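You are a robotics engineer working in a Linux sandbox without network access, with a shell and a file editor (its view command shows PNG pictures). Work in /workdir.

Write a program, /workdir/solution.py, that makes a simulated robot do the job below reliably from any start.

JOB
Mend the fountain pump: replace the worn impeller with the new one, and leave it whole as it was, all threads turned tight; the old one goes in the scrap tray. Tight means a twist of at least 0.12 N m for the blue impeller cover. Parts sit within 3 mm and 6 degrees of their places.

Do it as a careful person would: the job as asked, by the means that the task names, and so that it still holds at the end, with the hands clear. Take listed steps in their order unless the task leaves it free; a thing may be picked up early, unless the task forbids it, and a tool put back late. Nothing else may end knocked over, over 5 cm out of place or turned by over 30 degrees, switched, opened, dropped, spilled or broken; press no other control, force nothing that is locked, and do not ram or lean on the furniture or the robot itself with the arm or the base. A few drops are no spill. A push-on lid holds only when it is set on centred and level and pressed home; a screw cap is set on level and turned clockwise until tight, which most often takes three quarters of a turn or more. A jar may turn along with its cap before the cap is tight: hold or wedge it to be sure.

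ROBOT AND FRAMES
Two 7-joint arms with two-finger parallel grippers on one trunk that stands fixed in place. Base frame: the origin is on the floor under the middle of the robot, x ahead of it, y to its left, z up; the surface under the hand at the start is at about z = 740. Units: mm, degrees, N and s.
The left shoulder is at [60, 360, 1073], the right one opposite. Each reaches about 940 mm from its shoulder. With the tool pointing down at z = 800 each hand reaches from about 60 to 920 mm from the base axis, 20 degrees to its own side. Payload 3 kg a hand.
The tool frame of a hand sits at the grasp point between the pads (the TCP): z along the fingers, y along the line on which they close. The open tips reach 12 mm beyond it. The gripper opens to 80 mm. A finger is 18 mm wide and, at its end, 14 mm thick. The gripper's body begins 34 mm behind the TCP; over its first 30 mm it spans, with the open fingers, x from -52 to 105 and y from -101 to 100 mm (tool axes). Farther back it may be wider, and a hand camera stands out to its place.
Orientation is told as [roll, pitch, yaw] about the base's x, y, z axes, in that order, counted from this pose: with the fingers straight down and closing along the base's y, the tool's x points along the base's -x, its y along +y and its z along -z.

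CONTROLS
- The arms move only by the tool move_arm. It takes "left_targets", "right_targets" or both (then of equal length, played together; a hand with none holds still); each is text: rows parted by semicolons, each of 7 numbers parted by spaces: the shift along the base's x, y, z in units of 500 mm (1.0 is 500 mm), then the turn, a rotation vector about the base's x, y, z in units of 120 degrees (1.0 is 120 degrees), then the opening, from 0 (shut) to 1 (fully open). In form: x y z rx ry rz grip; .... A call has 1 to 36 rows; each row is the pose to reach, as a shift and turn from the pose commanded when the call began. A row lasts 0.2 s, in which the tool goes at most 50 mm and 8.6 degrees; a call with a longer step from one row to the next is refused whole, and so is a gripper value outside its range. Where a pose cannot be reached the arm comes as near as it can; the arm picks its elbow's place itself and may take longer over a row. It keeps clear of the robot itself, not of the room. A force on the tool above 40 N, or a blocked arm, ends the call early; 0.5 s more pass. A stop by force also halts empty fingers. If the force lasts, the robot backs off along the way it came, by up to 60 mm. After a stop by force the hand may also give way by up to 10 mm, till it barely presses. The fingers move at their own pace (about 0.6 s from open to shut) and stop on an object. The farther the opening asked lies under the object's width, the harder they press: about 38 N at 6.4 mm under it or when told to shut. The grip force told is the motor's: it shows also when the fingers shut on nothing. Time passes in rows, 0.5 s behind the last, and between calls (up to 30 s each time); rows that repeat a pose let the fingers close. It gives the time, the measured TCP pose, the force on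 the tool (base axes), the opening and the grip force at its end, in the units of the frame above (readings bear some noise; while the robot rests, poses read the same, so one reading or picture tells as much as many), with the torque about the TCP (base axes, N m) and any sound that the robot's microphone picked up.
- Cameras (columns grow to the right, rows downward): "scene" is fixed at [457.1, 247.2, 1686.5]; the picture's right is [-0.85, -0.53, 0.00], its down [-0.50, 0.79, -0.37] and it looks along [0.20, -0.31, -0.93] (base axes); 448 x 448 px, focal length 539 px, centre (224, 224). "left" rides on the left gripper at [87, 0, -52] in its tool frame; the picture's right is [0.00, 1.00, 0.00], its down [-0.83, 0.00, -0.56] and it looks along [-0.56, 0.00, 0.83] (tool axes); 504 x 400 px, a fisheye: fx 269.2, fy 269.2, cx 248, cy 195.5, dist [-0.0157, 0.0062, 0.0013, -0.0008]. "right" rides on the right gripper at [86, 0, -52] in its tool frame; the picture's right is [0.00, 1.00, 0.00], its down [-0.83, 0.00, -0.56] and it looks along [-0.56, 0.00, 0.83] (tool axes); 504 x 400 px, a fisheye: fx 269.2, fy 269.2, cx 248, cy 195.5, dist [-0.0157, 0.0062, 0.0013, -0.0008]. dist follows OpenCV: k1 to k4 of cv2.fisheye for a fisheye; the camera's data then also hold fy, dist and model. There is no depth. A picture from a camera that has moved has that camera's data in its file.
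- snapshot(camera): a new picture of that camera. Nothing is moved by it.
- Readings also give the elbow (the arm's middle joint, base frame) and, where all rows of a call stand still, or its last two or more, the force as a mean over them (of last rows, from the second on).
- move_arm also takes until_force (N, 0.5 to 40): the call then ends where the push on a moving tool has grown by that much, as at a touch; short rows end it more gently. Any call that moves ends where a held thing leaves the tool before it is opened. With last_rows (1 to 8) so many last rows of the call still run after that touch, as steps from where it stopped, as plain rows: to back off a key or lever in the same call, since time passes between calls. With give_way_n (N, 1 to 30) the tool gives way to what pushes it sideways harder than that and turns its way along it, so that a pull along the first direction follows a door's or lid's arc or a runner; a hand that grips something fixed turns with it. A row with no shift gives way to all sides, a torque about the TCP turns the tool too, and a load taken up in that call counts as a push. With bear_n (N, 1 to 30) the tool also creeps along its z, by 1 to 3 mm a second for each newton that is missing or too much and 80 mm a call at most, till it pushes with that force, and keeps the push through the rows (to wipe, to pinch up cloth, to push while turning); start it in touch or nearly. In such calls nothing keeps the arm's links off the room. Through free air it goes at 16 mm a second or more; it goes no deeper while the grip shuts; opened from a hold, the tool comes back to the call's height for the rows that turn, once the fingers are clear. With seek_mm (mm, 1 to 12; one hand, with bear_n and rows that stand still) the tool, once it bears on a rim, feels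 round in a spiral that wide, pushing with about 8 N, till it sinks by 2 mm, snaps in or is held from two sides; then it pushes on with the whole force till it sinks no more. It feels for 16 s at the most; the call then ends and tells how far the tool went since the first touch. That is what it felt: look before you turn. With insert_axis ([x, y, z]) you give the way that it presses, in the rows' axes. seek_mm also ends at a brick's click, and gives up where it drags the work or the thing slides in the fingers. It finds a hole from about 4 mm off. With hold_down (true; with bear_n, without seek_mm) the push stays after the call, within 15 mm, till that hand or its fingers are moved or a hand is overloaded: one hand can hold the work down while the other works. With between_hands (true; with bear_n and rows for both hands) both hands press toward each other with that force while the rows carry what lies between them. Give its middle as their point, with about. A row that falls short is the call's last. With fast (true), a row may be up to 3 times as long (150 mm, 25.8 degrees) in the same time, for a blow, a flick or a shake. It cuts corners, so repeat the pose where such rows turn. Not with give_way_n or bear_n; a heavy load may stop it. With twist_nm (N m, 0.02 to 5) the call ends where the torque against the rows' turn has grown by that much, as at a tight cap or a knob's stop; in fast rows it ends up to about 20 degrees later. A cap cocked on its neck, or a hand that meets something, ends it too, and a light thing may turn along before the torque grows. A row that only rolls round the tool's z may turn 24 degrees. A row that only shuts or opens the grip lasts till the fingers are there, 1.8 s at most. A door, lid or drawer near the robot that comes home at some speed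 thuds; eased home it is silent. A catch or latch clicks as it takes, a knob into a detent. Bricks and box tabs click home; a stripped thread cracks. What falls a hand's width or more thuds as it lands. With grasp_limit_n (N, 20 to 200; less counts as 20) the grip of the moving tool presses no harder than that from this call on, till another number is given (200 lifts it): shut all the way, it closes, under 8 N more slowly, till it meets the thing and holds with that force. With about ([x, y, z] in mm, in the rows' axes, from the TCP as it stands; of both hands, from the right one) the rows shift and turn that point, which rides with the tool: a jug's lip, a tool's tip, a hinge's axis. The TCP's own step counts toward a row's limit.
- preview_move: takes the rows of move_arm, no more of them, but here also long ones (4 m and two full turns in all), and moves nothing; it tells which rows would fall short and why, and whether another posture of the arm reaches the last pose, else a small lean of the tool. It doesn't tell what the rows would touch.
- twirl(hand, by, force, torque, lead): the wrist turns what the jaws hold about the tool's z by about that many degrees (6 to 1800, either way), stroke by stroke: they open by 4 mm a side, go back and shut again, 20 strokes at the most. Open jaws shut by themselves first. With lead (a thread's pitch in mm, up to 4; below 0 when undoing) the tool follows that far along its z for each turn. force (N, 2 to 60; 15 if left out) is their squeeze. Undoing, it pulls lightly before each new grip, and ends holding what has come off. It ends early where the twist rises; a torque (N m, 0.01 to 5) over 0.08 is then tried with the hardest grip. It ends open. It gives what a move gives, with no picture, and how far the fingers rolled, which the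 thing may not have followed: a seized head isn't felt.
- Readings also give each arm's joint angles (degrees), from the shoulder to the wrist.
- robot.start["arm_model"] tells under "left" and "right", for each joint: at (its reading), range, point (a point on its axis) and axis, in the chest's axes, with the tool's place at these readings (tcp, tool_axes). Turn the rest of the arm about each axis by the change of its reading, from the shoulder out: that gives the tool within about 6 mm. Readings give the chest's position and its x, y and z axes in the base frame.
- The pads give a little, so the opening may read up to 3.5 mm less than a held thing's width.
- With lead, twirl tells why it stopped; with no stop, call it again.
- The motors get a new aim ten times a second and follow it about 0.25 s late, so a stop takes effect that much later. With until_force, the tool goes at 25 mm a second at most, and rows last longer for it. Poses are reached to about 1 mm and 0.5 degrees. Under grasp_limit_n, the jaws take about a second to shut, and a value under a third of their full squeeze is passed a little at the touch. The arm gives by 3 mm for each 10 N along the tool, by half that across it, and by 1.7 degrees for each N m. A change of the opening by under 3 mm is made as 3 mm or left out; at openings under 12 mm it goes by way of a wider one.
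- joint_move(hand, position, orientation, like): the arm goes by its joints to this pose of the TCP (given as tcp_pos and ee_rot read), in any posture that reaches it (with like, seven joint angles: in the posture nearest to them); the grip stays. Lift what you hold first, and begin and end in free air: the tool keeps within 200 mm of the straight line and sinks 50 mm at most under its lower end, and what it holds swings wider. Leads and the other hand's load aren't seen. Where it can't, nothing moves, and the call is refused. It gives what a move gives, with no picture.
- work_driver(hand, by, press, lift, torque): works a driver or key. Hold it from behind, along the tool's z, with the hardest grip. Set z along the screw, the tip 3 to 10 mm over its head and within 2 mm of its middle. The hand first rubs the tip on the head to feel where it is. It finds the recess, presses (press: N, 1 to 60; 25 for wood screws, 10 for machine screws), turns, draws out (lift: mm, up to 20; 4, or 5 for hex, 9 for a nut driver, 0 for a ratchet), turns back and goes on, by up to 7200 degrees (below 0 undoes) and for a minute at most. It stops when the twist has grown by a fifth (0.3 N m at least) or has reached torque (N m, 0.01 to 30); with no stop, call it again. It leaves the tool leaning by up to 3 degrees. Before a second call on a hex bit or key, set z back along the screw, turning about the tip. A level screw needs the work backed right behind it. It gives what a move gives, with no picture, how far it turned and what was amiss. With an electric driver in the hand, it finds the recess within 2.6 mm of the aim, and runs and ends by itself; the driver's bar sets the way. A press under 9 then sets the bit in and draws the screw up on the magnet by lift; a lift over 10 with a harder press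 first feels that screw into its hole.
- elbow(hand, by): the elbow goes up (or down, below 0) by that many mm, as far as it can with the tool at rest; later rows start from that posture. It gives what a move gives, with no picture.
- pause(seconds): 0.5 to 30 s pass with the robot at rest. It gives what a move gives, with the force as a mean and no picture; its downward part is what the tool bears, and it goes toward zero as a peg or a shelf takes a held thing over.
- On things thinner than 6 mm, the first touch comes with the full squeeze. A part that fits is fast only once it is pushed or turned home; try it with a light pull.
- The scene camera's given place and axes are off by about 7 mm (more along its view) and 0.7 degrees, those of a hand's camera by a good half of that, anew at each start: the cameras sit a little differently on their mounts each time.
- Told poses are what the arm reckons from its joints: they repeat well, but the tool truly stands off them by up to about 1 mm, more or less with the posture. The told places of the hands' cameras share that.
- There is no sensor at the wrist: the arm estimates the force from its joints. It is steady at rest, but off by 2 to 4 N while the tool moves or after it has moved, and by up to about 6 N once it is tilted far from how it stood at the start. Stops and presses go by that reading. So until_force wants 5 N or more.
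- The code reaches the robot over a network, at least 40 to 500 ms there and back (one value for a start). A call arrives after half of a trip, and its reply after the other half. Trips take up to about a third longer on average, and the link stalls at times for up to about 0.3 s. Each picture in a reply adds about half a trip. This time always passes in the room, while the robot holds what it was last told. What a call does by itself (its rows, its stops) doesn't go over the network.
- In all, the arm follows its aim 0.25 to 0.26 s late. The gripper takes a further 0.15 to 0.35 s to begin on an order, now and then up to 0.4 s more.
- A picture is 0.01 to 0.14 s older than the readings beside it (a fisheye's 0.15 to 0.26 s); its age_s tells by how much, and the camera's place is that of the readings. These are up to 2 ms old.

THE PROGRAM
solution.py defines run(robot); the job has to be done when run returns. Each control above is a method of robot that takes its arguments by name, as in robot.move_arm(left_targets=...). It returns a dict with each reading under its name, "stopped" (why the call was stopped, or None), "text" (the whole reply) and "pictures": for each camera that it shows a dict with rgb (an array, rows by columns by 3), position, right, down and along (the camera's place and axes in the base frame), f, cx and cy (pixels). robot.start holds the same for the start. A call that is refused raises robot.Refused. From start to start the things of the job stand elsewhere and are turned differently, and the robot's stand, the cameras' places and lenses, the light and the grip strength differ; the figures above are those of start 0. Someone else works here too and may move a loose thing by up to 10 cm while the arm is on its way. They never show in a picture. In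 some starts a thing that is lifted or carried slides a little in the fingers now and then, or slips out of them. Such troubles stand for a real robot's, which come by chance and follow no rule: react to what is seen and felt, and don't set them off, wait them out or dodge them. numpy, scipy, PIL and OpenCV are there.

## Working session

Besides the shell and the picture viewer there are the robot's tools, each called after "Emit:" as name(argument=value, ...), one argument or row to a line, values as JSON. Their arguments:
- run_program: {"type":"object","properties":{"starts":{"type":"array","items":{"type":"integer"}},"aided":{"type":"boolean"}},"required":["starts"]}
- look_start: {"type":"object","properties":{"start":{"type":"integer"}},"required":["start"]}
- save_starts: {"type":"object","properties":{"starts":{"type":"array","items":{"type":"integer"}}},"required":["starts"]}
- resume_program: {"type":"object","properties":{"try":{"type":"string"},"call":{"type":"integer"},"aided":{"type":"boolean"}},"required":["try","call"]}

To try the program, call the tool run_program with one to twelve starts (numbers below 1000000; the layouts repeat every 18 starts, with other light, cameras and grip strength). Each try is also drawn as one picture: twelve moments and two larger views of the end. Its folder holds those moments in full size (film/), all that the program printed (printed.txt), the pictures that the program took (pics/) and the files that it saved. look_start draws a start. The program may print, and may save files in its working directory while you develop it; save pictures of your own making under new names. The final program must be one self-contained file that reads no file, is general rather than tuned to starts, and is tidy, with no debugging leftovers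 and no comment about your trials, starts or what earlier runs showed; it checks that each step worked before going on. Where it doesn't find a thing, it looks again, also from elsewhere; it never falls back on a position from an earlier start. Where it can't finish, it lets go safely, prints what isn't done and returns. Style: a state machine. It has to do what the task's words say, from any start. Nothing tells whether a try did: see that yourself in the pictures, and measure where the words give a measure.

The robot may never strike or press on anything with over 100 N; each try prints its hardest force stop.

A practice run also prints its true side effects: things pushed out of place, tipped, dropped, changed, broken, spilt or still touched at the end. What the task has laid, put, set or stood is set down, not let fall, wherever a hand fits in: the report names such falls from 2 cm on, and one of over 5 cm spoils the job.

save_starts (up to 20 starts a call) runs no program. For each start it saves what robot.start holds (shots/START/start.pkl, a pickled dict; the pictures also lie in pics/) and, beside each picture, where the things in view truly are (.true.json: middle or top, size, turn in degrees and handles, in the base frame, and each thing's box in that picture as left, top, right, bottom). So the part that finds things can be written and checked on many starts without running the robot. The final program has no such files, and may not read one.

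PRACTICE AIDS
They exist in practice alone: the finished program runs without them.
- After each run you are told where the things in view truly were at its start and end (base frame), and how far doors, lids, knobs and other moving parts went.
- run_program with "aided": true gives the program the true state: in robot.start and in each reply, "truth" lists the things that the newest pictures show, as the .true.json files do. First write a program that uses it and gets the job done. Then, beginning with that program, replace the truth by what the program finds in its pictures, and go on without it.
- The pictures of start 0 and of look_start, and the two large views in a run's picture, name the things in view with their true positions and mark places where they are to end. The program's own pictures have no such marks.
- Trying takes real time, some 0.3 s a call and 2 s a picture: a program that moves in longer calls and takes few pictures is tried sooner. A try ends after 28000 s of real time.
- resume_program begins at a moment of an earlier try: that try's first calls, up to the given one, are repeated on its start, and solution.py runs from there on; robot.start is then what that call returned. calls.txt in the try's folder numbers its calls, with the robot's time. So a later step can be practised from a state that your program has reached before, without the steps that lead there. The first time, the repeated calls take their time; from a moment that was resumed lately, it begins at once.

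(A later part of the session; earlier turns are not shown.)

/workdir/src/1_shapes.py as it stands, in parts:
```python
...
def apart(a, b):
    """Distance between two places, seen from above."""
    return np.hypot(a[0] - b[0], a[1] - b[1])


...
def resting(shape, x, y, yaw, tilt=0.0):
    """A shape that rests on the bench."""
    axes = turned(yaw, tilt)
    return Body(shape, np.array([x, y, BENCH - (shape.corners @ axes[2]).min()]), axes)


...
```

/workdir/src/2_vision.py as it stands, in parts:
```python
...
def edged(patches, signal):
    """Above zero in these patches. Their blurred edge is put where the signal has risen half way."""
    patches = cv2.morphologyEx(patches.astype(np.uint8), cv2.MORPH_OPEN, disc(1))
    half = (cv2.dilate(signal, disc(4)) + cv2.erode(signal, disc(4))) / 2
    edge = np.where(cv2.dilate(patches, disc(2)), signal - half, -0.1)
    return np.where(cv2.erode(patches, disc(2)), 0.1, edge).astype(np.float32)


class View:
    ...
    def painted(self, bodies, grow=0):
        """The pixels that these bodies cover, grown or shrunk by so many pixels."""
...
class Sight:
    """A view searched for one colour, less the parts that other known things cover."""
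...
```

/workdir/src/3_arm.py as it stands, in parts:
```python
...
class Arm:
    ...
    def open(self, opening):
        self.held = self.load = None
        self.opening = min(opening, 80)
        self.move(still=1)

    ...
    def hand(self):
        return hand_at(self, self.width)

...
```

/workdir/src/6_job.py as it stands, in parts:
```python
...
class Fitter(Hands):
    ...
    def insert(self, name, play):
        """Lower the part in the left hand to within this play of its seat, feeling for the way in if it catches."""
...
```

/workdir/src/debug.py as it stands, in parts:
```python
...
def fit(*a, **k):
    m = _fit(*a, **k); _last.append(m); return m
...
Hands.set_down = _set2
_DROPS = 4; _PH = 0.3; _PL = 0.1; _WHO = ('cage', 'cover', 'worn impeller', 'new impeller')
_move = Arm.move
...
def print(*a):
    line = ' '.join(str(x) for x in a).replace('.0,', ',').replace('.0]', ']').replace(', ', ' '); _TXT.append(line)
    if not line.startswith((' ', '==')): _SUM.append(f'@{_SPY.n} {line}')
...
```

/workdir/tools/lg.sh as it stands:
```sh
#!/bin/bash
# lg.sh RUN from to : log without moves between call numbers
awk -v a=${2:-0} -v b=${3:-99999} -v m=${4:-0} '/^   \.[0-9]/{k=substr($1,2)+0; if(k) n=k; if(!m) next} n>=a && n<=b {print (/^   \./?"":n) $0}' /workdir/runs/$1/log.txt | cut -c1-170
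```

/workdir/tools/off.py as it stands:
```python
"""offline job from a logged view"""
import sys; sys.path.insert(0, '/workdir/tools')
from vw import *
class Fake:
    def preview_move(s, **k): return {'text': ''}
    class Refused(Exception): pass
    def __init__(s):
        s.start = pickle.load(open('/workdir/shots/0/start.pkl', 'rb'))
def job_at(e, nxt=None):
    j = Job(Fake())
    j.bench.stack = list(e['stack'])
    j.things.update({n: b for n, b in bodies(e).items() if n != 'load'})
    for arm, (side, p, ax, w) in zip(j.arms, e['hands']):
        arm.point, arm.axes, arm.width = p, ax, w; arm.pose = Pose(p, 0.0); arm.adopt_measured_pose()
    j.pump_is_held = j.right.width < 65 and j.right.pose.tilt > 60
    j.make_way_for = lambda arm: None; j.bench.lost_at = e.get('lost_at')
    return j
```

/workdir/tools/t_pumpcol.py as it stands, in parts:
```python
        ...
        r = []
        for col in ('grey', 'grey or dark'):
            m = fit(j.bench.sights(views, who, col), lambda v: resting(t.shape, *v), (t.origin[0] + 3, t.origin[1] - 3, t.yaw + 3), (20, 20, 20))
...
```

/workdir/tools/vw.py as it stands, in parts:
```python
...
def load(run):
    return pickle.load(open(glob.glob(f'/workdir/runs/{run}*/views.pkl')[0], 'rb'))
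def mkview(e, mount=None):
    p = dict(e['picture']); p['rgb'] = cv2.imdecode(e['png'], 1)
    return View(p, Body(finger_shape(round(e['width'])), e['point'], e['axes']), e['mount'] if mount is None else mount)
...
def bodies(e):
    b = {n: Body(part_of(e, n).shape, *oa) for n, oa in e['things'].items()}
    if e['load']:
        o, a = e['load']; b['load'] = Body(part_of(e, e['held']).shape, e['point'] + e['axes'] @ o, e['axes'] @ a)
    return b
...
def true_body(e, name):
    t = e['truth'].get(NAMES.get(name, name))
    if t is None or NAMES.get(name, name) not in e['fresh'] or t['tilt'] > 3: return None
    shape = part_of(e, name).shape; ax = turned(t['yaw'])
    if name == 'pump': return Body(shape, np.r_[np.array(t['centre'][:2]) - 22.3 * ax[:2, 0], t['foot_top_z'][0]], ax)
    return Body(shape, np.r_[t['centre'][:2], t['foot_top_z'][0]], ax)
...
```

```bash
cd /workdir && cat > tools/t_dark.py <<'EOF'
import sys, glob, os; sys.path.insert(0, '/workdir/tools')
from off import *
import vw
def variants(view):
    logs = np.log(view.smooth + 1)
    red, blue = logs[..., 0] - logs[..., 1], logs[..., 2] - logs[..., 1]
    usable = view.on_bench & ~view.blind & ~view.painted([view.fingers], 15)
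    warmth = red - blue
    counts, levels = np.histogram(warmth[usable], bins=80, range=(0.0, 0.8))
    counts = np.convolve(counts, [1, 2, 3, 2, 1], 'same')
    wood = usable & (abs(warmth - levels[np.flatnonzero(counts >= 0.4 * counts.max())[-1]] + 0.02) < 0.07)
    red, blue = red - np.median(red[wood]), blue - np.median(blue[wood])
    greyness = 3.1 * blue - 2.1 * red
    b = np.exp(logs[..., 1] - np.median(logs[..., 1][wood]))
    g = view.colours['grey']
    view.colours['d42'] = np.maximum(g, edged(b < 0.42, -b))
    view.colours['d35'] = np.maximum(g, edged(b < 0.35, -b))
    view.colours['d50g'] = np.maximum(g, edged((b < 0.5) & (greyness > 0.15), -b))
    view.colours['mix'] = np.maximum(g, edged((b < 0.6) & (b < 0.3 + 0.6 * greyness), -b))
COLS = ['grey or dark', 'd42', 'd35', 'd50g', 'mix']
res = {'S': [], 'C': []}
for who in ('pump', 'new impeller'):
  res = {'S': [], 'C': []}
  for run in sorted(glob.glob('/workdir/runs/02[4-9]_*/views.pkl')):
    log = pickle.load(open(run, 'rb')); k = 0
    for i, e in enumerate(log):
        if 'hands' not in e or e['held']: continue
        if not (i == 3 or (e['caller'] in ('look_at', 'confirm') )): continue
        t = true_body(e, who)
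        if t is None or (who != 'pump' and who in e['stack']): continue
        if i != 3 and apart(e['point'], t.origin) > (70 if who == 'pump' else 20): continue
        k += 1
        if k > 4: break
        j = job_at(e)
        if i == 3: j.bench.things['leaflet'] = bodies(log[4])['leaflet']
        if i == 3 and who != 'pump': j.bench.things['pump'] = true_body(e, 'pump')
        views = [mkview(x) for x in log[2:4]] if i == 3 else [mkview(e)]
        for v in views: variants(v)
        r = []
        for col in COLS:
            j2 = [Sight(v, col, [v.fingers, *[b for n, b in j.things.items() if n != who], *(a.hand() for a in j.arms if apart(a.point, v.eye) > 110)]) for v in views]
            m = fit(j2, lambda v: resting(t.shape, *v), (t.origin[0] + 3, t.origin[1] - 3, t.yaw + 3), (20, 20, 20))
            r.append((m.quality, apart(m.body.origin, t.origin)))
        res['S' if i == 3 else 'C'].append(r)
  for k, r in res.items():
    r = np.array(r); print(who, k, len(r))
    for c, col in enumerate(COLS): print(f'   {col:14s} q min {r[:,c,0].min():.2f} p10 {np.percentile(r[:,c,0],10):.2f} med {np.median(r[:,c,0]):.2f}  err med {np.median(r[:,c,1]):.1f} max {r[:,c,1].max():.1f}')
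EOF
python3 tools/t_dark.py 2>&1 | tail -40
```

```text
pump S 26
   grey or dark   q min 0.50 p10 0.60 med 0.69  err med 3.0 max 4.8
   d42            q min 0.49 p10 0.60 med 0.68  err med 2.6 max 4.3
   d35            q min 0.47 p10 0.57 med 0.66  err med 2.8 max 4.1
   d50g           q min 0.50 p10 0.57 med 0.66  err med 2.3 max 5.2
   mix            q min 0.52 p10 0.61 med 0.71  err med 2.4 max 4.0
pump C 75
   grey or dark   q min 0.54 p10 0.69 med 0.77  err med 1.1 max 3.6
   d42            q min 0.57 p10 0.65 med 0.73  err med 1.1 max 3.1
   d35            q min 0.40 p10 0.60 med 0.68  err med 1.3 max 3.8
   d50g           q min 0.56 p10 0.65 med 0.70  err med 1.1 max 3.0
   mix            q min 0.56 p10 0.64 med 0.70  err med 1.1 max 3.0
new impeller S 26
   grey or dark   q min 0.58 p10 0.64 med 0.75  err med 3.4 max 8.4
   d42            q min 0.51 p10 0.63 med 0.78  err med 3.1 max 8.4
   d35            q min 0.50 p10 0.62 med 0.74  err med 2.6 max 8.5
   d50g           q min 0.46 p10 0.54 med 0.68  err med 3.0 max 15.8
   mix            q min 0.59 p10 0.65 med 0.75  err med 2.5 max 8.0
new impeller C 54
   grey or dark   q min 0.58 p10 0.64 med 0.71  err med 1.1 max 3.6
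   d42            q min 0.37 p10 0.59 med 0.66  err med 1.0 max 4.8
   d35            q min 0.31 p10 0.48 med 0.58  err med 0.9 max 5.5
   d50g           q min 0.52 p10 0.59 med 0.68  err med 0.8 max 3.3
   mix            q min 0.46 p10 0.58 med 0.66  err med 0.9 max 3.4
```

```bash
cd /workdir && grep -n -v '^   \.' runs/026_start25/log.txt | grep -n 'did not get' | head -3; tools/lg.sh 026_start25 335 372 1 | cut -c1-150
```

```text
80:339:put_on_cage: the left hand did not get to its pose
83:366:free_hands: the left hand did not get to its pose
85:372:free_hands: the left hand did not get to its pose
   .335 t622 l 15r [415.5 283.8 815.3] [0.3 60.1 -119.7] w58.0 F[-3.3 1.3 -3.3] T-0.3   
335  put cage [415.5 282.5 771.4] yaw -120 tilt 60
   .336 t625 l 2r [415.2 283.3 796.5] [0.3 60.1 -119.7] w58.0 F[-2.1 1.2 -2.5] T-0.13 until_force=12  
   .337 t629 l 16r [415.6 282.3 768.6] [0.3 60.1 -119.7] w58.0 F[-3.6 1.4 -1.3] T-0.04 until_force=6 the force on the tool changed by as much as wa 
   .338 t630 l 2r [415.6 282.4 768.4] [0.5 60.4 -119.5] w58.0 F[-3.9 1 -1.7] T-0.13 until_force=6 the force on the tool changed by as much as wa 
   .339 t632 l 2r [415.7 282.4 768.5] [-0.6 60 -120.4] w79.8 F[-3.7 1 -1.7] T-0.17   
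   .340 t633 l 4r [415.8 283.7 833.1] [-0.7 59.9 -120.5] w79.8 F[-4.2 0.5 -3.1] T-0.36   
340  see cage v[50] q0.90/0.90 n1  err [-1.6 -0.4  0. ] tilt 90/90 true [412 290 769]
   .343 t636 l 2r [415.7 283.2 900.1] [-0.6 59.8 -120.5] w79.8 F[-4.3 0 -2] T-0.38   
   .344 t640 l 17r [420 380.4 1000.1] [-0.1 -0.1 -0.2] w79.8 F[-0.2 -3.7 -0.4] T0.05   
   .0 rest left [ 64. -62. -64. 153. -55.  76.  39.]
344  pick cage left [415.3 298.2 769. ] yaw 60 tilt 60 body yaw 60 tilt 90
   .345 t644 l 11r [415.5 298.7 900.3] [-0.8 59.8 59.5] w79.8 F[1.3 0.6 1] T0.08   
   .346 t647 l 7r [415.7 298.6 834.1] [-0.9 59.7 59.3] w79.8 F[0.8 0.2 -0.6] T0.27 until_force=12  
346  see cage v[51] q0.85/0.85 n1  err [0.1 0.5 0. ] tilt 90/90 true [412 290 769]
   .349 t650 l 1r [417.6 299.4 834.2] [-0.9 59.6 59.3] w79.8 F[-0.7 -0.5 -1.9] T0.39   
   .350 t652 l 11r [417 299.2 790.9] [-0.9 59.6 59.3] w79.8 F[1.8 -0.5 -0.7] T0.07 until_force=8  
350  see cage v[52] q0.87/0.87 n1  err [-0.1  0.9  0. ] tilt 90/90 true [412 290 769]
   .353 t656 l 6r [417.5 299.9 769.4] [-0.9 59.7 59.3] w79.8 F[1.5 -0.8 0.9] T0.04 until_force=8  
   .354 t658 l 3r [417.4 299.7 769.2] [-0.9 59.6 59.3] w57.7 F[1.38 -0.65 0.95] T0.04   
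   .355 t660 l 2r [416.6 300.3 783.1] [-0.9 59.6 59.4] w57.7 F[0 0.4 -2] T0.22   
   .0 preview left hand would fall short: row 2 3 (row 2: joint 1 7 at its end (1 is at the shoulder); short by 8.0 mm and 23.0 degrees; anoth
   .356 t661 l 2r [416.9 300 815.1] [-0.9 59.6 59.3] w57.7 F[1.4 0.7 -1] T0.05   
   .357 t665 l 14r [410.5 275.7 815] [0.1 -23.4 32] w57.7 F[-0.6 1 -0.6] T0.0   
   .358 t666 l 2r [410.4 275.6 814.8] [0.1 -23.4 32] w57.7 F[-0.6 1.2 -0.7] T0.0   
   .359 t667 l 2r [410.4 275.6 814.8] [0.1 -23.4 32] w57.7 F[-0.6 1 -0.6] T0.03   
359put_on_cage: the left hand did not get to its pose
359== free_hands
   .0 preview left hand would fall short: row 1 (row 1: the arm would meet the robot's body; short by 13.0 mm and 7.0 degrees; another posture o
   .0 preview left hand would fall short: row 1 2 (row 1: the arm would meet the robot's body; short by 13.0 mm and 29.0 degrees; another postu
   .0 preview left hand would fall short: row 1 (row 1: the arm would meet the robot's body; short by 13.0 mm and 33.0 degrees; another posture 
   .0 preview left hand would fall short: row 1 2 3 (row 1: the arm would meet the robot's body; short by 7.0 mm and 31.0 degrees; another pos
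   .0 preview left hand would fall short: row 1 2 3 (row 1: the arm would meet the robot's body; short by 7.0 mm and 46.0 degrees; another pos
   .0 preview left hand would fall short: row 1 2 3 4 (row 1: the arm would meet the robot's body; short by 4.0 mm and 41.0 degrees; another 
   .0 preview left hand would fall short: row 1 2 3 4 (row 1: the arm would meet the robot's body; short by 4.0 mm and 50.0 degrees; another 
   .0 preview left hand would fall short: row 1 2 3 4 5 (row 1: the arm would meet the robot's body; short by 3.0 mm and 46.0 degrees; anoth
   .0 preview left hand would fall short: row 1 2 3 4 5 (row 1: the arm would meet the robot's body; short by 3.0 mm and 53.0 degrees; anoth
   .0 preview left hand would fall short: row 1 2 (row 1: the arm would meet the robot's body; short by 28.0 mm and 7.0 degrees; another postur
   .0 preview left hand would fall short: row 1 2 (row 1: the arm would meet the robot's body; short by 28.0 mm and 29.0 degrees; another postu
   .0 preview left hand would fall short: row 1 2 3 (row 1: the arm would meet the robot's body; short by 14.0 mm and 46.0 degrees; another po
   .0 preview left hand would fall short: row 1 2 3 4 (row 1: the arm would meet the robot's body; short by 9.0 mm and 41.0 degrees; another 
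   .0 preview left hand would fall short: row 1 2 3 4 (row 1: the arm would meet the robot's body; short by 9.0 mm and 50.0 degrees; another 
   .0 preview left hand would fall short: row 1 2 3 4 5 (row 1: the arm would meet the robot's body; short by 7.0 mm and 46.0 degrees; anoth
   .0 preview left hand would fall short: row 1 2 3 4 5 (row 1: the arm would meet the robot's body; short by 7.0 mm and 53.0 degrees; anoth
   .360 t673 l 3r [410.5 275.2 789.1] [0 -23.4 32] w57.7 F[-4 0.9 -1.5] T-0.13 until_force=12  
   .361 t674 l 2r [410 250.8 786.1] [0.1 -30.3 30.1] w57.7 F[-1.3 0.8 -2.4] T-0.09   
361  put cage [410.2 250.6 771.6] yaw 30 tilt -30
   .362 t677 l 10r [410.1 250.6 772.1] [0 -30.3 30.1] w57.7 F[-5 -1.7 -1.7] T-0.03 until_force=6 the force on the tool changed by as much as wa 
   .363 t678 l 3r [410.1 250.6 772.1] [0 -30.3 30.1] w57.7 F[-3.3 0.6 -0.6] T-0.02 until_force=6 the force on the tool changed by as much as wa 
   .364 t680 l 2r [410.1 250.5 772.1] [0 -30.3 30.1] w79.8 F[-3.25 0.26 -1.43] T-0.04   
   .365 t681 l 4r [409.7 250.6 816.4] [0 -30.2 30.1] w79.8 F[-2.1 -0.7 -2.7] T-0.06   
   .366 t682 l 2r [409.8 250.6 816.3] [0 -30.3 30.1] w79.8 F[-2 -0.9 -2.6] T-0.05   
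   .367 t683 l 2r [409.8 250.6 816.3] [0 -30.3 30.1] w79.8 F[-2.1 -0.9 -2.6] T-0.08   
367free_hands: the left hand did not get to its pose
367== free_hands
   .368 t684 l 2r [409.8 250.6 816.3] [0 -30.3 30.1] w79.8 F[-2 -0.89 -2.58] T-0.05   
   .369 t685 l 5r [409.8 250.6 816.3] [0 -30.3 30.1] w79.8 F[-1.9 -0.9 -2.5] T-0.05   
   .370 t686 l 5r [409.8 250.6 816.3] [0 -30.3 30.1] w79.8 F[-2 -0.8 -2.5] T-0.07   
   .371 t687 l 5r [409.8 250.6 816.3] [0 -30.3 30.1] w79.8 F[-1.9 -1.1 -2.5] T-0.06   
371free_hands: the left hand did not get to its pose
371== free_hands
   .372 t688 l 2r [409.8 250.6 816.3] [0 -30.3 30.1] w79.8 F[-1.96 -0.91 -2.55] T-0.05   
```

```bash
cd /workdir && tools/lg.sh 026_start24 | grep -v '  top\|  load' | cut -c1-135 | awk 'NR>22' | head -75; grep -h '\.0 rest' runs/026_start2[2345]/log.txt | sort | uniq -c | sort -k4,4 -k1,1nr | cut -c1-70 | head -40
```

```text
103  see cage v[15 16] q0.00/0.00 n0 NOT FOUND no truth
109  see cage v[16 17] q0.00/0.00 n0 NOT FOUND no truth
115  see cage v[17 18] q0.00/0.00 n0 NOT FOUND no truth
121  see cage v[18 19] q0.88/0.89 n8  err [-224.7 -133.2  750.7] tilt 97/180 true [695 156 21]
121== take_off_cover
125  see pump v[20] q0.69/0.69 n1  err [0.5 0.7 0. ] yaw 0 tilt 0/0 true [480 18 784]
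169take_off_cover: the cover slipped (TEST DROP)
169== free_hands
171== search
178  see cover v[23 24] q0.72/0.72 n14  err [-0.9  0.6  0. ] tilt 180/180 true [484 150 752] shade24=0.26
178  see cage v[23 24] q0.00/0.00 n1 NOT FOUND err [-224.8 -133.2  748. ] tilt 90/180 true [695 156 21]
183  see cage v[24 25] q0.00/0.00 n0 NOT FOUND no truth
192  see cage v[25 26] q0.00/0.00 n0 NOT FOUND no truth
197  see cage v[26 27] q0.00/0.00 n0 NOT FOUND no truth
201  see cage v[27 28] q0.00/0.00 n0 NOT FOUND no truth
206  see cage v[28 29] q0.00/0.00 n0 NOT FOUND no truth
211  see cage v[29 30] q0.00/0.00 n0 NOT FOUND no truth
217  see cage v[30 31] q0.00/0.00 n0 NOT FOUND no truth
222  see cage v[31 32] q0.88/0.89 n8  err [-224.4 -133.1  751.4] tilt 98/180 true [695 156 21]
222== take_out_worn
226  see pump v[33] q0.77/0.77 n1  err [-0.3  1.9  0. ] yaw 0 tilt 0/0 true [481 17 784]
249  put worn impeller [590.6 139.4 800. ] yaw -90 tilt 0
255  see worn impeller v[36] q0.83/0.83 n1  err [-0.6  1.2  0. ] tilt 0/0 true [591 139 773]
255== put_in_new
262  pick new impeller left [759.1 174.7 800. ] yaw -60 tilt 0 body yaw 24 tilt 0
266  see new impeller v[39] q0.78/0.78 n1  err [-1.4  0.8  0. ] tilt 0/0 true [761 177 773]
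270  see new impeller v[40] q0.69/0.69 n1  err [-0.7  0.7  0. ] tilt 0/0 true [761 177 773]
278put_in_new: the new impeller slipped (TEST DROP)
278== free_hands
281== search
285  see new impeller v[41 42] q0.69/0.69 n21  err [-0.9  0.8  0. ] tilt 0/0 true [753 178 773]
285== put_in_new
291  pick new impeller left [752.1 178.8 800. ] yaw -60 tilt 0 body yaw -12 tilt 0
295  see new impeller v[45] q0.71/0.71 n1  err [-0.8  1.4  0. ] tilt 0/0 true [753 178 773]
298  see new impeller v[46] q0.71/0.71 n1  err [-0.3  0.8  0. ] tilt 0/0 true [753 178 773]
320put_in_new: the new impeller is not seen on top of the pump
320== free_hands
324== search
328  see new impeller v[50 51] q0.25/0.45 n7 NOT FOUND err [ -82.9 -316.1  -44.3] tilt 81/0 true [481 38 799]
328  see cover v[50 51] q0.68/0.68 n1  err [-0.5  0.7  0. ] tilt 180/180 true [484 150 752] shade0=0.28
328  see cage v[50 51] q0.00/0.57 n17 NOT FOUND err [-218.2 -159.3  722.9] tilt 103/180 true [695 156 21]
332  see cage v[51 52] q0.27/0.65 n16  err [-263.6 -141.3  753. ] tilt 105/180 true [695 156 21] shade42=0.52
332== rescue_stray
338  pick cage right [427.5  15.1 773. ] yaw -5 tilt -15 body yaw 175 tilt 105
345rescue_stray: the fingers missed the cage
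345== free_hands
347== search
352  see cage v[53 54] q0.40/0.52 n8 NOT FOUND err [-240.7 -114.2  776.8] tilt 96/180 true [695 156 21]
356  see cage v[54 55] q0.29/0.36 n8 NOT FOUND err [-203.9 -115.6  743.6] tilt 89/180 true [695 156 21]
362  see cage v[55 56] q0.31/0.43 n8 NOT FOUND err [-233.5  -89.9  771.7] tilt 80/180 true [695 156 21]
366  see cage v[56 57] q0.00/0.00 n0 NOT FOUND no truth
372  see cage v[57 58] q0.00/0.00 n0 NOT FOUND no truth
377  see cage v[58 59] q0.00/0.00 n0 NOT FOUND no truth
381  see cage v[59 60] q0.00/0.00 n0 NOT FOUND no truth
385  see cage v[60 61] q0.00/0.00 n0 NOT FOUND no truth
391  see cage v[61 62] q0.88/0.89 n16  err [-223.7 -136.9  750.4] tilt 98/180 true [695 156 21]
391== put_on_cover
396  see pump v[63] q0.79/0.79 n1  err [0.3 0.8 0. ] yaw 0 tilt 0/0 true [481 15 784]
401  pick cover left [483.5 150.7 759.2] yaw -60 tilt -25 body yaw -11 tilt 180
403  see cover v[64] q0.86/0.86 n1  err [ 0.2 -1.2  0. ] tilt 180/180 true [484 150 752] shade0=0.29
407  see cover v[65] q0.89/0.89 n1  err [ 0.9 -2.   0. ] tilt 180/180 true [484 150 752] shade0=0.32
413  put cover [421.3 208.3 758.8] yaw -150 tilt -25
417  see cover v[66] q0.75/0.75 n1  err [-0.6 -0.1  0. ] tilt 180/180 true [423 210 752] STALE shade0=0.22
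417  pick cover left [422.4 209.9 759.2] yaw -60 tilt -25 body yaw -99 tilt 180
422  see cover v[67] q0.86/0.86 n1  err [ 0.2 -1.   0. ] tilt 180/180 true [423 210 752] STALE shade0=0.29
426  see cover v[68] q0.88/0.88 n1  err [ 1.  -1.7  0. ] tilt 180/180 true [423 210 752] STALE shade0=0.26
433  put cover [426.6 258.3 765.6] yaw -180 tilt 60
438  see cover v[69] q0.87/0.87 n1  err [-0.   0.2  0. ] tilt 90/90 true [430 257 764]
442put_on_cover: row 1 steps farther than a row can; nothing moved
442== free_hands
442== put_on_cover
447put_on_cover: the left hand did not get to its pose
447== free_hands
452== put_on_cover
455put_on_cover: the left hand did not get to its pose
      2    .0 rest left [  2. -28.  -6. 158.  -3.  50.  -0.]
      2    .0 rest left [ -5. -28.   2. 158.   2.  50.  -4.]
      1    .0 rest left [  2. -28.  -5. 158.  -3.  50.  -1.]
      1    .0 rest left [  3. -28.  -6. 158.  -4.  50.  -0.]
      1    .0 rest left [  8. -28. -12. 158.  -7.  50.   2.]
      1    .0 rest left [ -0. -28.  -3. 158.  -2.  50.  -2.]
      1    .0 rest left [ 13. -29. -16. 158. -10.  51.   5.]
      1    .0 rest left [ 133.   38. -135.  156.   31.   56.  -27.]
      1    .0 rest left [ 133.   38. -136.  156.   31.   56.  -27.]
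      1    .0 rest left [ 134.   37. -136.  156.   30.   56.  -26.]
      1    .0 rest left [ 135.   36. -138.  156.   29.   56.  -25.]
      1    .0 rest left [ 135.   36. -138.  156.   29.   56.  -26.]
      1    .0 rest left [ 23. -31. -27. 158. -17.  52.  10.]
      1    .0 rest left [ 24. -31. -28. 157. -18.  52.  10.]
      1    .0 rest left [ 24. -31. -28. 158. -17.  52.  10.]
      1    .0 rest left [ 24. -31. -29. 157. -18.  52.  11.]
      1    .0 rest left [ 46. -41. -50. 156. -36.  59.  25.]
      1    .0 rest left [ 46. -42. -50. 156. -36.  59.  24.]
      1    .0 rest left [ 47. -42. -51. 156. -36.  59.  25.]
      1    .0 rest left [ 47. -42. -51. 156. -37.  60.  25.]
      1    .0 rest left [ 64. -62. -64. 153. -55.  76.  39.]
      1    .0 rest left [-10. -28.   7. 158.   5.  50.  -7.]
      1    .0 rest left [-136.   40.  133.  156.  -33.   58.   23.]
      1    .0 rest left [-139.   38.  135.  156.  -31.   57.   21.]
      1    .0 rest left [-48. -39.  46. 157.  32.  57. -28.]
      1    .0 rest left [-52. -42.  50. 156.  36.  59. -31.]
      1    .0 rest left [-56. -44.  53. 155.  40.  61. -34.]
      1    .0 rest left [-61. -50.  58. 155.  45.  66. -38.]
      1    .0 rest left [-63. -51.  59. 154.  46.  67. -39.]
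      1    .0 rest left [-65. -54.  60. 154.  49.  69. -42.]
      1    .0 rest left [-68. -57.  62. 154.  51.  72. -43.]
      1    .0 rest left [-68. -58.  62. 154.  52.  73. -43.]
      1    .0 rest left [-69. -60.  63. 154.  54.  74. -45.]
      1    .0 rest left [-70. -61.  63. 153.  54.  75. -46.]
      1    .0 rest left [-71. -63.  64. 153.  56.  77. -46.]
      1    .0 rest left [-71. -64.  64. 153.  56.  77. -46.]
      1    .0 rest left [-73. -65.  65. 153.  57.  79. -47.]
      3    .0 rest right [  2. -28.  -6. 158.  -4.  50.  -1.]
      2    .0 rest right [  1. -28.  -4. 158.  -2.  50.  -2.]
      2    .0 rest right [  2. -28.  -6. 158.  -3.  50.  -1.]
```

```bash
cd /workdir && tools/lg.sh 026_start24 436 460 1 | cut -c1-160 | awk '!(/preview/ && ++c>4)'; grep -n '\.0 rest left' runs/026_start24/log.txt | cut -c1-80; python3 - <<'EOF'
import pickle
s = pickle.load(open('/workdir/shots/0/start.pkl','rb'))
for j in s['arm_model']['left']['joints'] if isinstance(s['arm_model']['left'], dict) and 'joints' in s['arm_model']['left'] else [s['arm_model']['left']]: print(j)
EOF
```

```text
   .436 t716 l 2r [426.7 258.2 764.2] [0.5 60 -179.7] w47.9 F[1.5 -4.1 1.2] T0.31 until_force=6 the force on the tool changed by as much as wa 
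   .437 t717 l 2r [426.2 257.6 764.1] [-0.5 60.1 179.5] w68.8 F[2.5 -3.6 -0.2] T0.26   
   .438 t718 l 4r [425.8 258.5 828.6] [-0.4 60 179.7] w68.8 F[1.3 -1.3 -3] T0.0   
438  see cover v[69] q0.87/0.87 n1  err [-0.   0.2  0. ] tilt 90/90 true [430 257 764]
   .441 t721 l 2r [426 258 900] [-0.3 60 179.7] w68.8 F[0.4 -3.2 -2.3] T0.1   
   .442 t723 l 19r [423.8 297.4 930.6] [-0.4 40.8 -123.3] w68.8 F[2.9 -3 -0.2] T0.18   
442put_on_cover: row 1 steps farther than a row can; nothing moved
442== free_hands
442== put_on_cover
   .0 preview left hand would fall short: row 2 3 4 5 (row 2: joint 5 6 at its end (1 is at the shoulder); short by 17.0 mm and 40.0 degrees
   .0 preview left hand would fall short: row 2 3 4 (row 2: joint 5 6 at its end (1 is at the shoulder); short by 4.0 mm and 4.0 degrees; ano
   .0 preview left hand would fall short: row 2 3 4 (row 2: joint 5 6 at its end (1 is at the shoulder); short by 26.0 mm and 54.0 degrees; a
   .0 preview left hand would fall short: row 2 3 4 5 (row 2: joint 5 6 at its end (1 is at the shoulder); short by 17.0 mm and 46.0 degrees
   .443 t726 r 2r [481.9 -22 780.4] [0.1 71 -89.5] w80.0 F[0.98 -4.33 -0.8] T-0.16   
   .444 t727 r 2r [481.8 -22.5 844.9] [-0.1 70.8 -89.8] w80.0 F[1.4 -3.6 -0.8] T0.07   
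   .445 t728 l 17r [423.6 299.1 930.5] [0.1 40.7 -122.2] w68.8 F[2.8 -3.5 -0.4] T0.34   
   .446 t728 l 17r [423.6 300.7 930.3] [0.3 40.2 -121.6] w68.8 F[1.8 -2 0.2] T0.24   
   .447 t729 l 17r [423.4 302.7 929.3] [0.7 40.3 -120.6] w68.8 F[0.8 -1.8 1.4] T0.21   
447put_on_cover: the left hand did not get to its pose
447== free_hands
   .448 t732 l 2r [423.4 302.6 929.3] [0.7 40.3 -120.6] w79.8 F[0.7 -1.6 0.8] T0.22   
   .449 t733 l 2r [423.4 302.6 929.3] [0.7 40.3 -120.6] w79.8 F[0.87 -1.75 0.85] T0.24   
   .450 t734 r 2r [481.8 -22.1 844.9] [0.1 71 -89.5] w80.0 F[1.14 -3.1 -1.17] T-0.05   
   .451 t735 r 3r [481.8 -21.5 899.8] [0.1 70.9 -89.6] w80.0 F[1.2 -3 -0.4] T0.12   
   .452 t736 r 2r [481.8 -21.3 899.7] [0.1 71 -89.5] w80.0 F[0.66 -3.2 -0.76] T0.1   
452== put_on_cover
   .453 t738 l 16r [423.8 303.5 929.3] [0.7 40.3 -120.6] w79.8 F[1.2 -1.4 0.9] T0.23   
   .454 t738 l 16r [423.4 304.9 928.2] [0.8 39.8 -120] w79.8 F[-0.4 -1.5 1.1] T0.12   
   .455 t739 l 16r [423 306 928.3] [0.8 39.8 -119.5] w79.8 F[0.2 -1.4 -0.8] T0.15   
455put_on_cover: the left hand did not get to its pose
455== free_hands
   .456 t740 l 2r [423.2 306.7 926.8] [0.4 39.8 -120.1] w79.8 F[0.3 -1.7 -0.3] T0.16   
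   .457 t741 l 1r [423.2 306.7 926.8] [0.4 39.8 -120.1] w79.8 F[0.37 -1.8 -0.37] T0.18   
   .458 t742 l 2r [423.2 306.7 926.8] [0.4 39.8 -120.1] w79.8 F[0.38 -1.81 -0.39] T0.18   
   .459 t744 r 2r [481.8 -21.3 899.7] [0.1 71 -89.5] w80.0 F[1.09 -2.25 -0.84] T0.09   
   .460 t744 r 1r [481.8 -21.3 899.7] [0.1 71 -89.5] w80.0 F[1.06 -2.26 -0.84] T0.09   
10:   .0 rest left [  2. -28.  -6. 158.  -3.  50.  -0.]
39:   .0 rest left [ 13. -29. -16. 158. -10.  51.   5.]
84:   .0 rest left [ 24. -31. -28. 158. -17.  52.  10.]
99:   .0 rest left [ 23. -31. -27. 158. -17.  52.  10.]
112:   .0 rest left [ 24. -31. -29. 157. -18.  52.  11.]
126:   .0 rest left [ 24. -31. -28. 157. -18.  52.  10.]
196:   .0 rest left [ 47. -42. -51. 156. -36.  59.  25.]
209:   .0 rest left [ 47. -42. -51. 156. -37.  60.  25.]
221:   .0 rest left [ 46. -41. -50. 156. -36.  59.  25.]
234:   .0 rest left [ 46. -42. -50. 156. -36.  59.  24.]
345:   .0 rest left [ 135.   36. -138.  156.   29.   56.  -26.]
372:   .0 rest left [ 134.   37. -136.  156.   30.   56.  -26.]
384:   .0 rest left [ 135.   36. -138.  156.   29.   56.  -25.]
397:   .0 rest left [ 133.   38. -135.  156.   31.   56.  -27.]
407:   .0 rest left [ 133.   38. -136.  156.   31.   56.  -27.]
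{'at': [0.53, -11.64, 3.53, 132.78, 0.87, 58.74, 3.64], 'range': [[-164.0, 164.0], [-99.0, 99.0], [-164.0, 164.0], [6.0, 174.0], [-164.0, 164.0], [-33.0, 179.0], [-209.0, 119.0]], 'point': [[60.0, 360.0, 0.0], [60.0, 360.0, 0.0], [-3.7, 360.6, 309.5], [76.9, 354.8, 326.1], [447.4, 330.5, 198.0], [447.4, 330.5, 198.0], [535.4, 325.0, 91.2]], 'axis': [[0.0, 0.0, -1.0], [0.0093, 1.0, 0.0], [0.2017, -0.0019, -0.9794], [0.0695, 0.9975, 0.0124], [-0.8541, 0.0531, 0.5174], [0.0617, 0.9981, -0.0006], [-0.0017, 0.0007, 1.0]], 'slides': [False, False, False, False, False, False, False], 'tcp': [535.5, 325.0, -8.8], 'tool_axes': [[-1.0, -0.0018, -0.0017], [-0.0018, 1.0, -0.0007], [0.0017, -0.0007, -1.0]]}
```

```bash
cd /workdir && sed -n '366,368p' runs/026_start25/calls.txt | cut -c1-100; cat > solution.py <<'EOF'
import numpy as np
def show(tag, r):
    print(tag, r['left_tcp_pos'], r['left_ee_rot'], np.round(r['left_joint angles']), r['left_elbow'], r.get('stopped'))
def run(robot):
    show('start', robot.start)
    try:
        r = robot.elbow(hand='left', by=150); show('elbow', r); print(r['text'][:200])
    except robot.Refused as e: print('refused', e)
    r = robot.move_arm(left_targets='; '.join(f'0 0 {0.04*k} 0 0 0 1' for k in range(1, 6))); show('up', r)
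    try:
        r = robot.joint_move(hand='left', position=[420, 380, 1000], orientation=[0, 0, 0], like=[0, -28, 0, 158, 0, 50, 0]); show('joint', r); print(r['text'][:200])
    except robot.Refused as e: print('refused', e)
    r = robot.move_arm(left_targets='0.02 0 0 0 0 0 1; 0.02 0 0 0 0 0 1'); show('after', r)
EOF
```

```text
366 653.7 s pause
367 653.9 s snapshot
368 656.1 s move_arm
```

Emit:
resume_program(
  try="026_start25",
  call=367,
)

```text
start 25: the program ran to its end; ended at 664 s after 4 calls; force stops 0; side effects: fp body is still touched; picture: runs/027_start25/film.png
truly, at the start (base frame, mm): fountain pump middle [720.0, -85.0, 784.0], turned -32.0 degrees; new impeller middle [727.0, 59.0, 773.0], turned 85.0 degrees; blue impeller cover middle [701.0, -73.0, 810.0], turned -32.0 degrees; grey strainer cage middle [701.0, -73.0, 819.0], turned -32.0 degrees; scrap tray top [760.0, -335.0, 744.0], turned -90.0 degrees; scrap tray middle [760.0, -335.0, 757.0], turned -90.0 degrees; leaflet middle [983.0, -47.0, 873.0], turned -93.0 degrees
truly, at the end (base frame, mm): fountain pump middle [480.0, 15.0, 784.0], turned -92.0 degrees; new impeller middle [480.0, 38.0, 799.0], turned 54.0 degrees; blue impeller cover middle [481.0, 37.0, 810.0], turned -94.0 degrees; grey strainer cage middle [412.0, 290.0, 769.0], turned -30.0 degrees; worn impeller middle [590.0, 141.0, 773.0], turned -94.0 degrees; scrap tray top [760.0, -335.0, 744.0], turned -90.0 degrees; scrap tray middle [760.0, -335.0, 757.0], turned -90.0 degrees
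start [416.7, 299.4, 790.8] [-0.9, 59.6, 59.3] [  96.  -68. -119.  138.  -22.   58.   64.] [164.0, 658.0, 1157.0] None
elbow [417.2, 299.5, 790.9] [-0.5, 59.7, 60.0] [ 136.  -33. -148.  137.   30.   61.   25.] [257.0, 487.0, 1301.2] None
t: 656.1
left_tcp_pos: [417.2, 299.5, 790.9]
left_ee_rot: [-0.5, 59.7, 60.0]
left_contact_force: [1.4, 0.0, 0.3]
left_torque: [-0.05, -0.08, 0.02]
left_grip_width: 79.8
left_grip_force: 0.0
left_joint
up [416.7, 299.5, 891.6] [-0.3, 59.6, 60.1] [ 122.  -17. -133.  141.   33.   73.   30.] [189.0, 453.9, 1358.1] None
joint [419.7, 380.0, 1000.5] [0.0, -0.1, -0.1] [ -1. -28.  -2. 158.  -1.  50.  -2.] [-16.1, 361.0, 1391.1] None
t: 662.5
left_tcp_pos: [419.7, 380.0, 1000.5]
left_ee_rot: [0.0, -0.1, -0.1]
left_contact_force: [-0.4, -0.2, -1.1]
left_torque: [-0.06, -0.13, -0.07]
left_grip_width: 79.8
left_grip_force: 0.0
left_j
after [429.9, 379.4, 1000.2] [0.0, -0.1, 0.0] [ -1. -26.  -2. 156.  -1.  50.  -2.] [-4.0, 362.0, 1393.1] None
```

```bash
cd /workdir; tools/lg.sh 026_start23 255 400 | grep -v '  top\|  load\|== free' | cut -c1-135 | head -60
```

```text
255== search
259  see cover v[38 39] q0.76/0.76 n21  err [ 0.5 -0.5  0. ] tilt 180/180 true [396 148 752] shade24=0.28
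259  see cage v[38 39] q0.74/0.74 n1  err [0.4 0.6 0. ] tilt 0/0 true [411 277 761] shade42=1.03
259== put_on_cover
259  pick cover left [396.5 147.5 759.2] yaw -60 tilt -25 body yaw 1 tilt 180
263  see cover v[40] q0.77/0.77 n1  err [ 1.  -0.2  0. ] tilt 180/180 true [396 148 752] shade0=0.32
266  see cover v[41] q0.90/0.90 n1  err [ 1.6 -1.1  0. ] tilt 180/180 true [396 148 752]
273put_on_cover: the cover slipped out of the fingers
276== search
280  see cover v[42 43] q0.70/0.71 n21  err [0.6 0.1 0. ] tilt 180/180 true [415 194 752] shade24=0.31
280== put_on_cover
280  pick cover left [415.6 194.1 759.2] yaw 60 tilt -25 body yaw 2 tilt 180
285  see cover v[44] q0.74/0.74 n1  err [-0.1  2.   0. ] tilt 180/180 true [415 194 752] shade0=0.27
289  see cover v[45] q0.77/0.77 n1  err [0.7 2.5 0. ] tilt 180/180 true [415 194 752]
297  put cover [518.3 255.6 766. ] yaw 60 tilt 60
302  see cover v[46] q0.84/0.84 n1  err [-0.   0.7  0. ] tilt 90/90 true [507 257 764]
306  pick cover left [504.1 252.9 764. ] yaw 74 tilt -25 body yaw -121 tilt 90
308  see cover v[47] q0.47/0.47 n8  err [-0.7  1.6  0. ] tilt 90/90 true [507 257 764] shade24=0.87
311  see cover v[48] q0.25/0.34 n8 NOT FOUND err [ 15.9  34.9 -12. ] tilt 0/90 true [507 257 764]
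311put_on_cover: the cover is no longer in its place
316== search
320  see cover v[49 50] q0.29/0.71 n14  err [-0.7 -0.7  0. ] tilt 90/90 true [507 257 764] shade24=0.51
320  see cage v[49 50] q0.75/0.75 n1  err [-0.   1.1  0. ] tilt 0/0 true [411 277 761] shade42=0.99
320  see worn impeller v[49 50] q0.82/0.82 n1  err [-0.6 -2.4 -0.3] tilt 81/81 true [534 172 755]
320== put_on_cover
325  pick cover right [503.3 251.6 764. ] yaw 72 tilt -25 body yaw -123 tilt 90
329  see cover v[51] q0.67/0.67 n1  err [-0.3  0.3  0. ] tilt 90/90 true [507 257 764] shade24=0.83
332  see cover v[52] q0.34/0.34 n1 NOT FOUND err [ 9.2 25.2  0. ] tilt 90/90 true [507 257 764]
332put_on_cover: the cover is no longer in its place
337== search
342  see cover v[53 54] q0.29/0.78 n14  err [-0.3 -0.6  0. ] tilt 90/90 true [507 257 764] shade24=0.44
342  see cage v[53 54] q0.73/0.73 n1  err [0.3 1.1 0. ] tilt 0/0 true [411 277 761] shade42=1.00
342  see worn impeller v[53 54] q0.79/0.79 n1  err [-0.3 -2.7 -0.3] tilt 81/81 true [534 172 755]
342== put_on_cover
347  see pump v[55] q0.73/0.73 n1  err [-0.5  1.6  0. ] yaw -0 tilt 0/0 true [480 13 784]
352  pick cover left [503.7 251.7 764. ] yaw 72 tilt -25 body yaw -123 tilt 90
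354  see cover v[56] q0.71/0.71 n1  err [-0.7  1.4  0. ] tilt 90/90 true [507 257 764] shade24=0.90
358  see cover v[57] q0.28/0.28 n8 NOT FOUND err [ 3.4 14.3  0. ] tilt 90/90 true [507 257 764]
358put_on_cover: the cover is no longer in its place
363== search
367  see cover v[58 59] q0.29/0.74 n14  err [-0.4 -0.4  0. ] tilt 90/90 true [507 257 764] shade0=0.43
367  see cage v[58 59] q0.72/0.72 n1  err [0.1 1.4 0. ] tilt 0/0 true [411 277 761] shade42=0.97
367  see worn impeller v[58 59] q0.82/0.82 n1  err [-0.4 -2.2 -0.3] tilt 81/81 true [534 172 755]
367== put_on_cover
372  pick cover right [503.6 251.8 764. ] yaw 73 tilt -25 body yaw -122 tilt 90
376  see cover v[60] q0.69/0.69 n1  err [-0.4  0.5  0. ] tilt 90/90 true [507 257 764] shade24=0.88
379  see cover v[61] q0.31/0.31 n1 NOT FOUND err [ 7.9 25.4  0. ] tilt 90/90 true [507 257 764]
379put_on_cover: the cover is no longer in its place
384== search
389  see cover v[62 63] q0.28/0.75 n14  err [-0.3 -0.6  0. ] tilt 90/90 true [507 257 764] shade0=0.45
389  see cage v[62 63] q0.69/0.69 n1  err [0.3 1.1 0. ] tilt 0/0 true [411 277 761] shade42=0.99
389  see worn impeller v[62 63] q0.82/0.82 n1  err [-0.4 -2.6 -0.3] tilt 81/81 true [534 172 755]
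389== put_on_cover
394  see pump v[64] q0.75/0.75 n1  err [-0.7  1.3  0. ] yaw -0 tilt 0/0 true [480 13 784]
398  pick cover left [503.7 251.7 764. ] yaw 73 tilt -25 body yaw -122 tilt 90
400  see cover v[65] q0.76/0.76 n1  err [-0.6  1.3  0. ] tilt 90/90 true [507 257 764] shade24=0.87
```

```bash
cd /workdir && python3 tools/vw.py 026_start23 blue 1 47 48 51 52 56 57 65 66; tools/lg.sh 026_start23 400 440 | grep -v '  top\|  load\|== free' | cut -c1-135 | head -12
```

```text
400  see cover v[65] q0.76/0.76 n1  err [-0.6  1.3  0. ] tilt 90/90 true [507 257 764] shade24=0.87
404  see cover v[66] q0.37/0.37 n8  err [ 2.5 10.5  0. ] tilt 90/90 true [507 257 764] shade24=0.83
414put_on_cover: the cover slipped (TEST DROP)
416== search
420  see cover v[67 68] q0.72/0.72 n14  err [-0.2 -1.2  0. ] tilt 180/180 true [475 210 752] shade24=0.21
420  see cage v[67 68] q0.73/0.73 n1  err [0.  1.2 0. ] tilt 0/0 true [411 277 761] shade42=0.96
420  see worn impeller v[67 68] q0.81/0.81 n1  err [-0.3 -2.4 -0.3] tilt 81/81 true [534 172 755]
420== put_on_cover
420  pick cover left [474.8 208.8 759.2] yaw -150 tilt -25 body yaw -0 tilt 180
424  see cover v[69] q0.71/0.71 n1  err [-0.6 -1.1  0. ] tilt 180/180 true [475 210 752] shade0=0.21
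427  see cover v[70] q0.70/0.70 n1  err [-2.2 -1.6  0. ] tilt 180/180 true [475 210 752]
435  put cover [398.6 159.1 766.4] yaw -150 tilt 55
```

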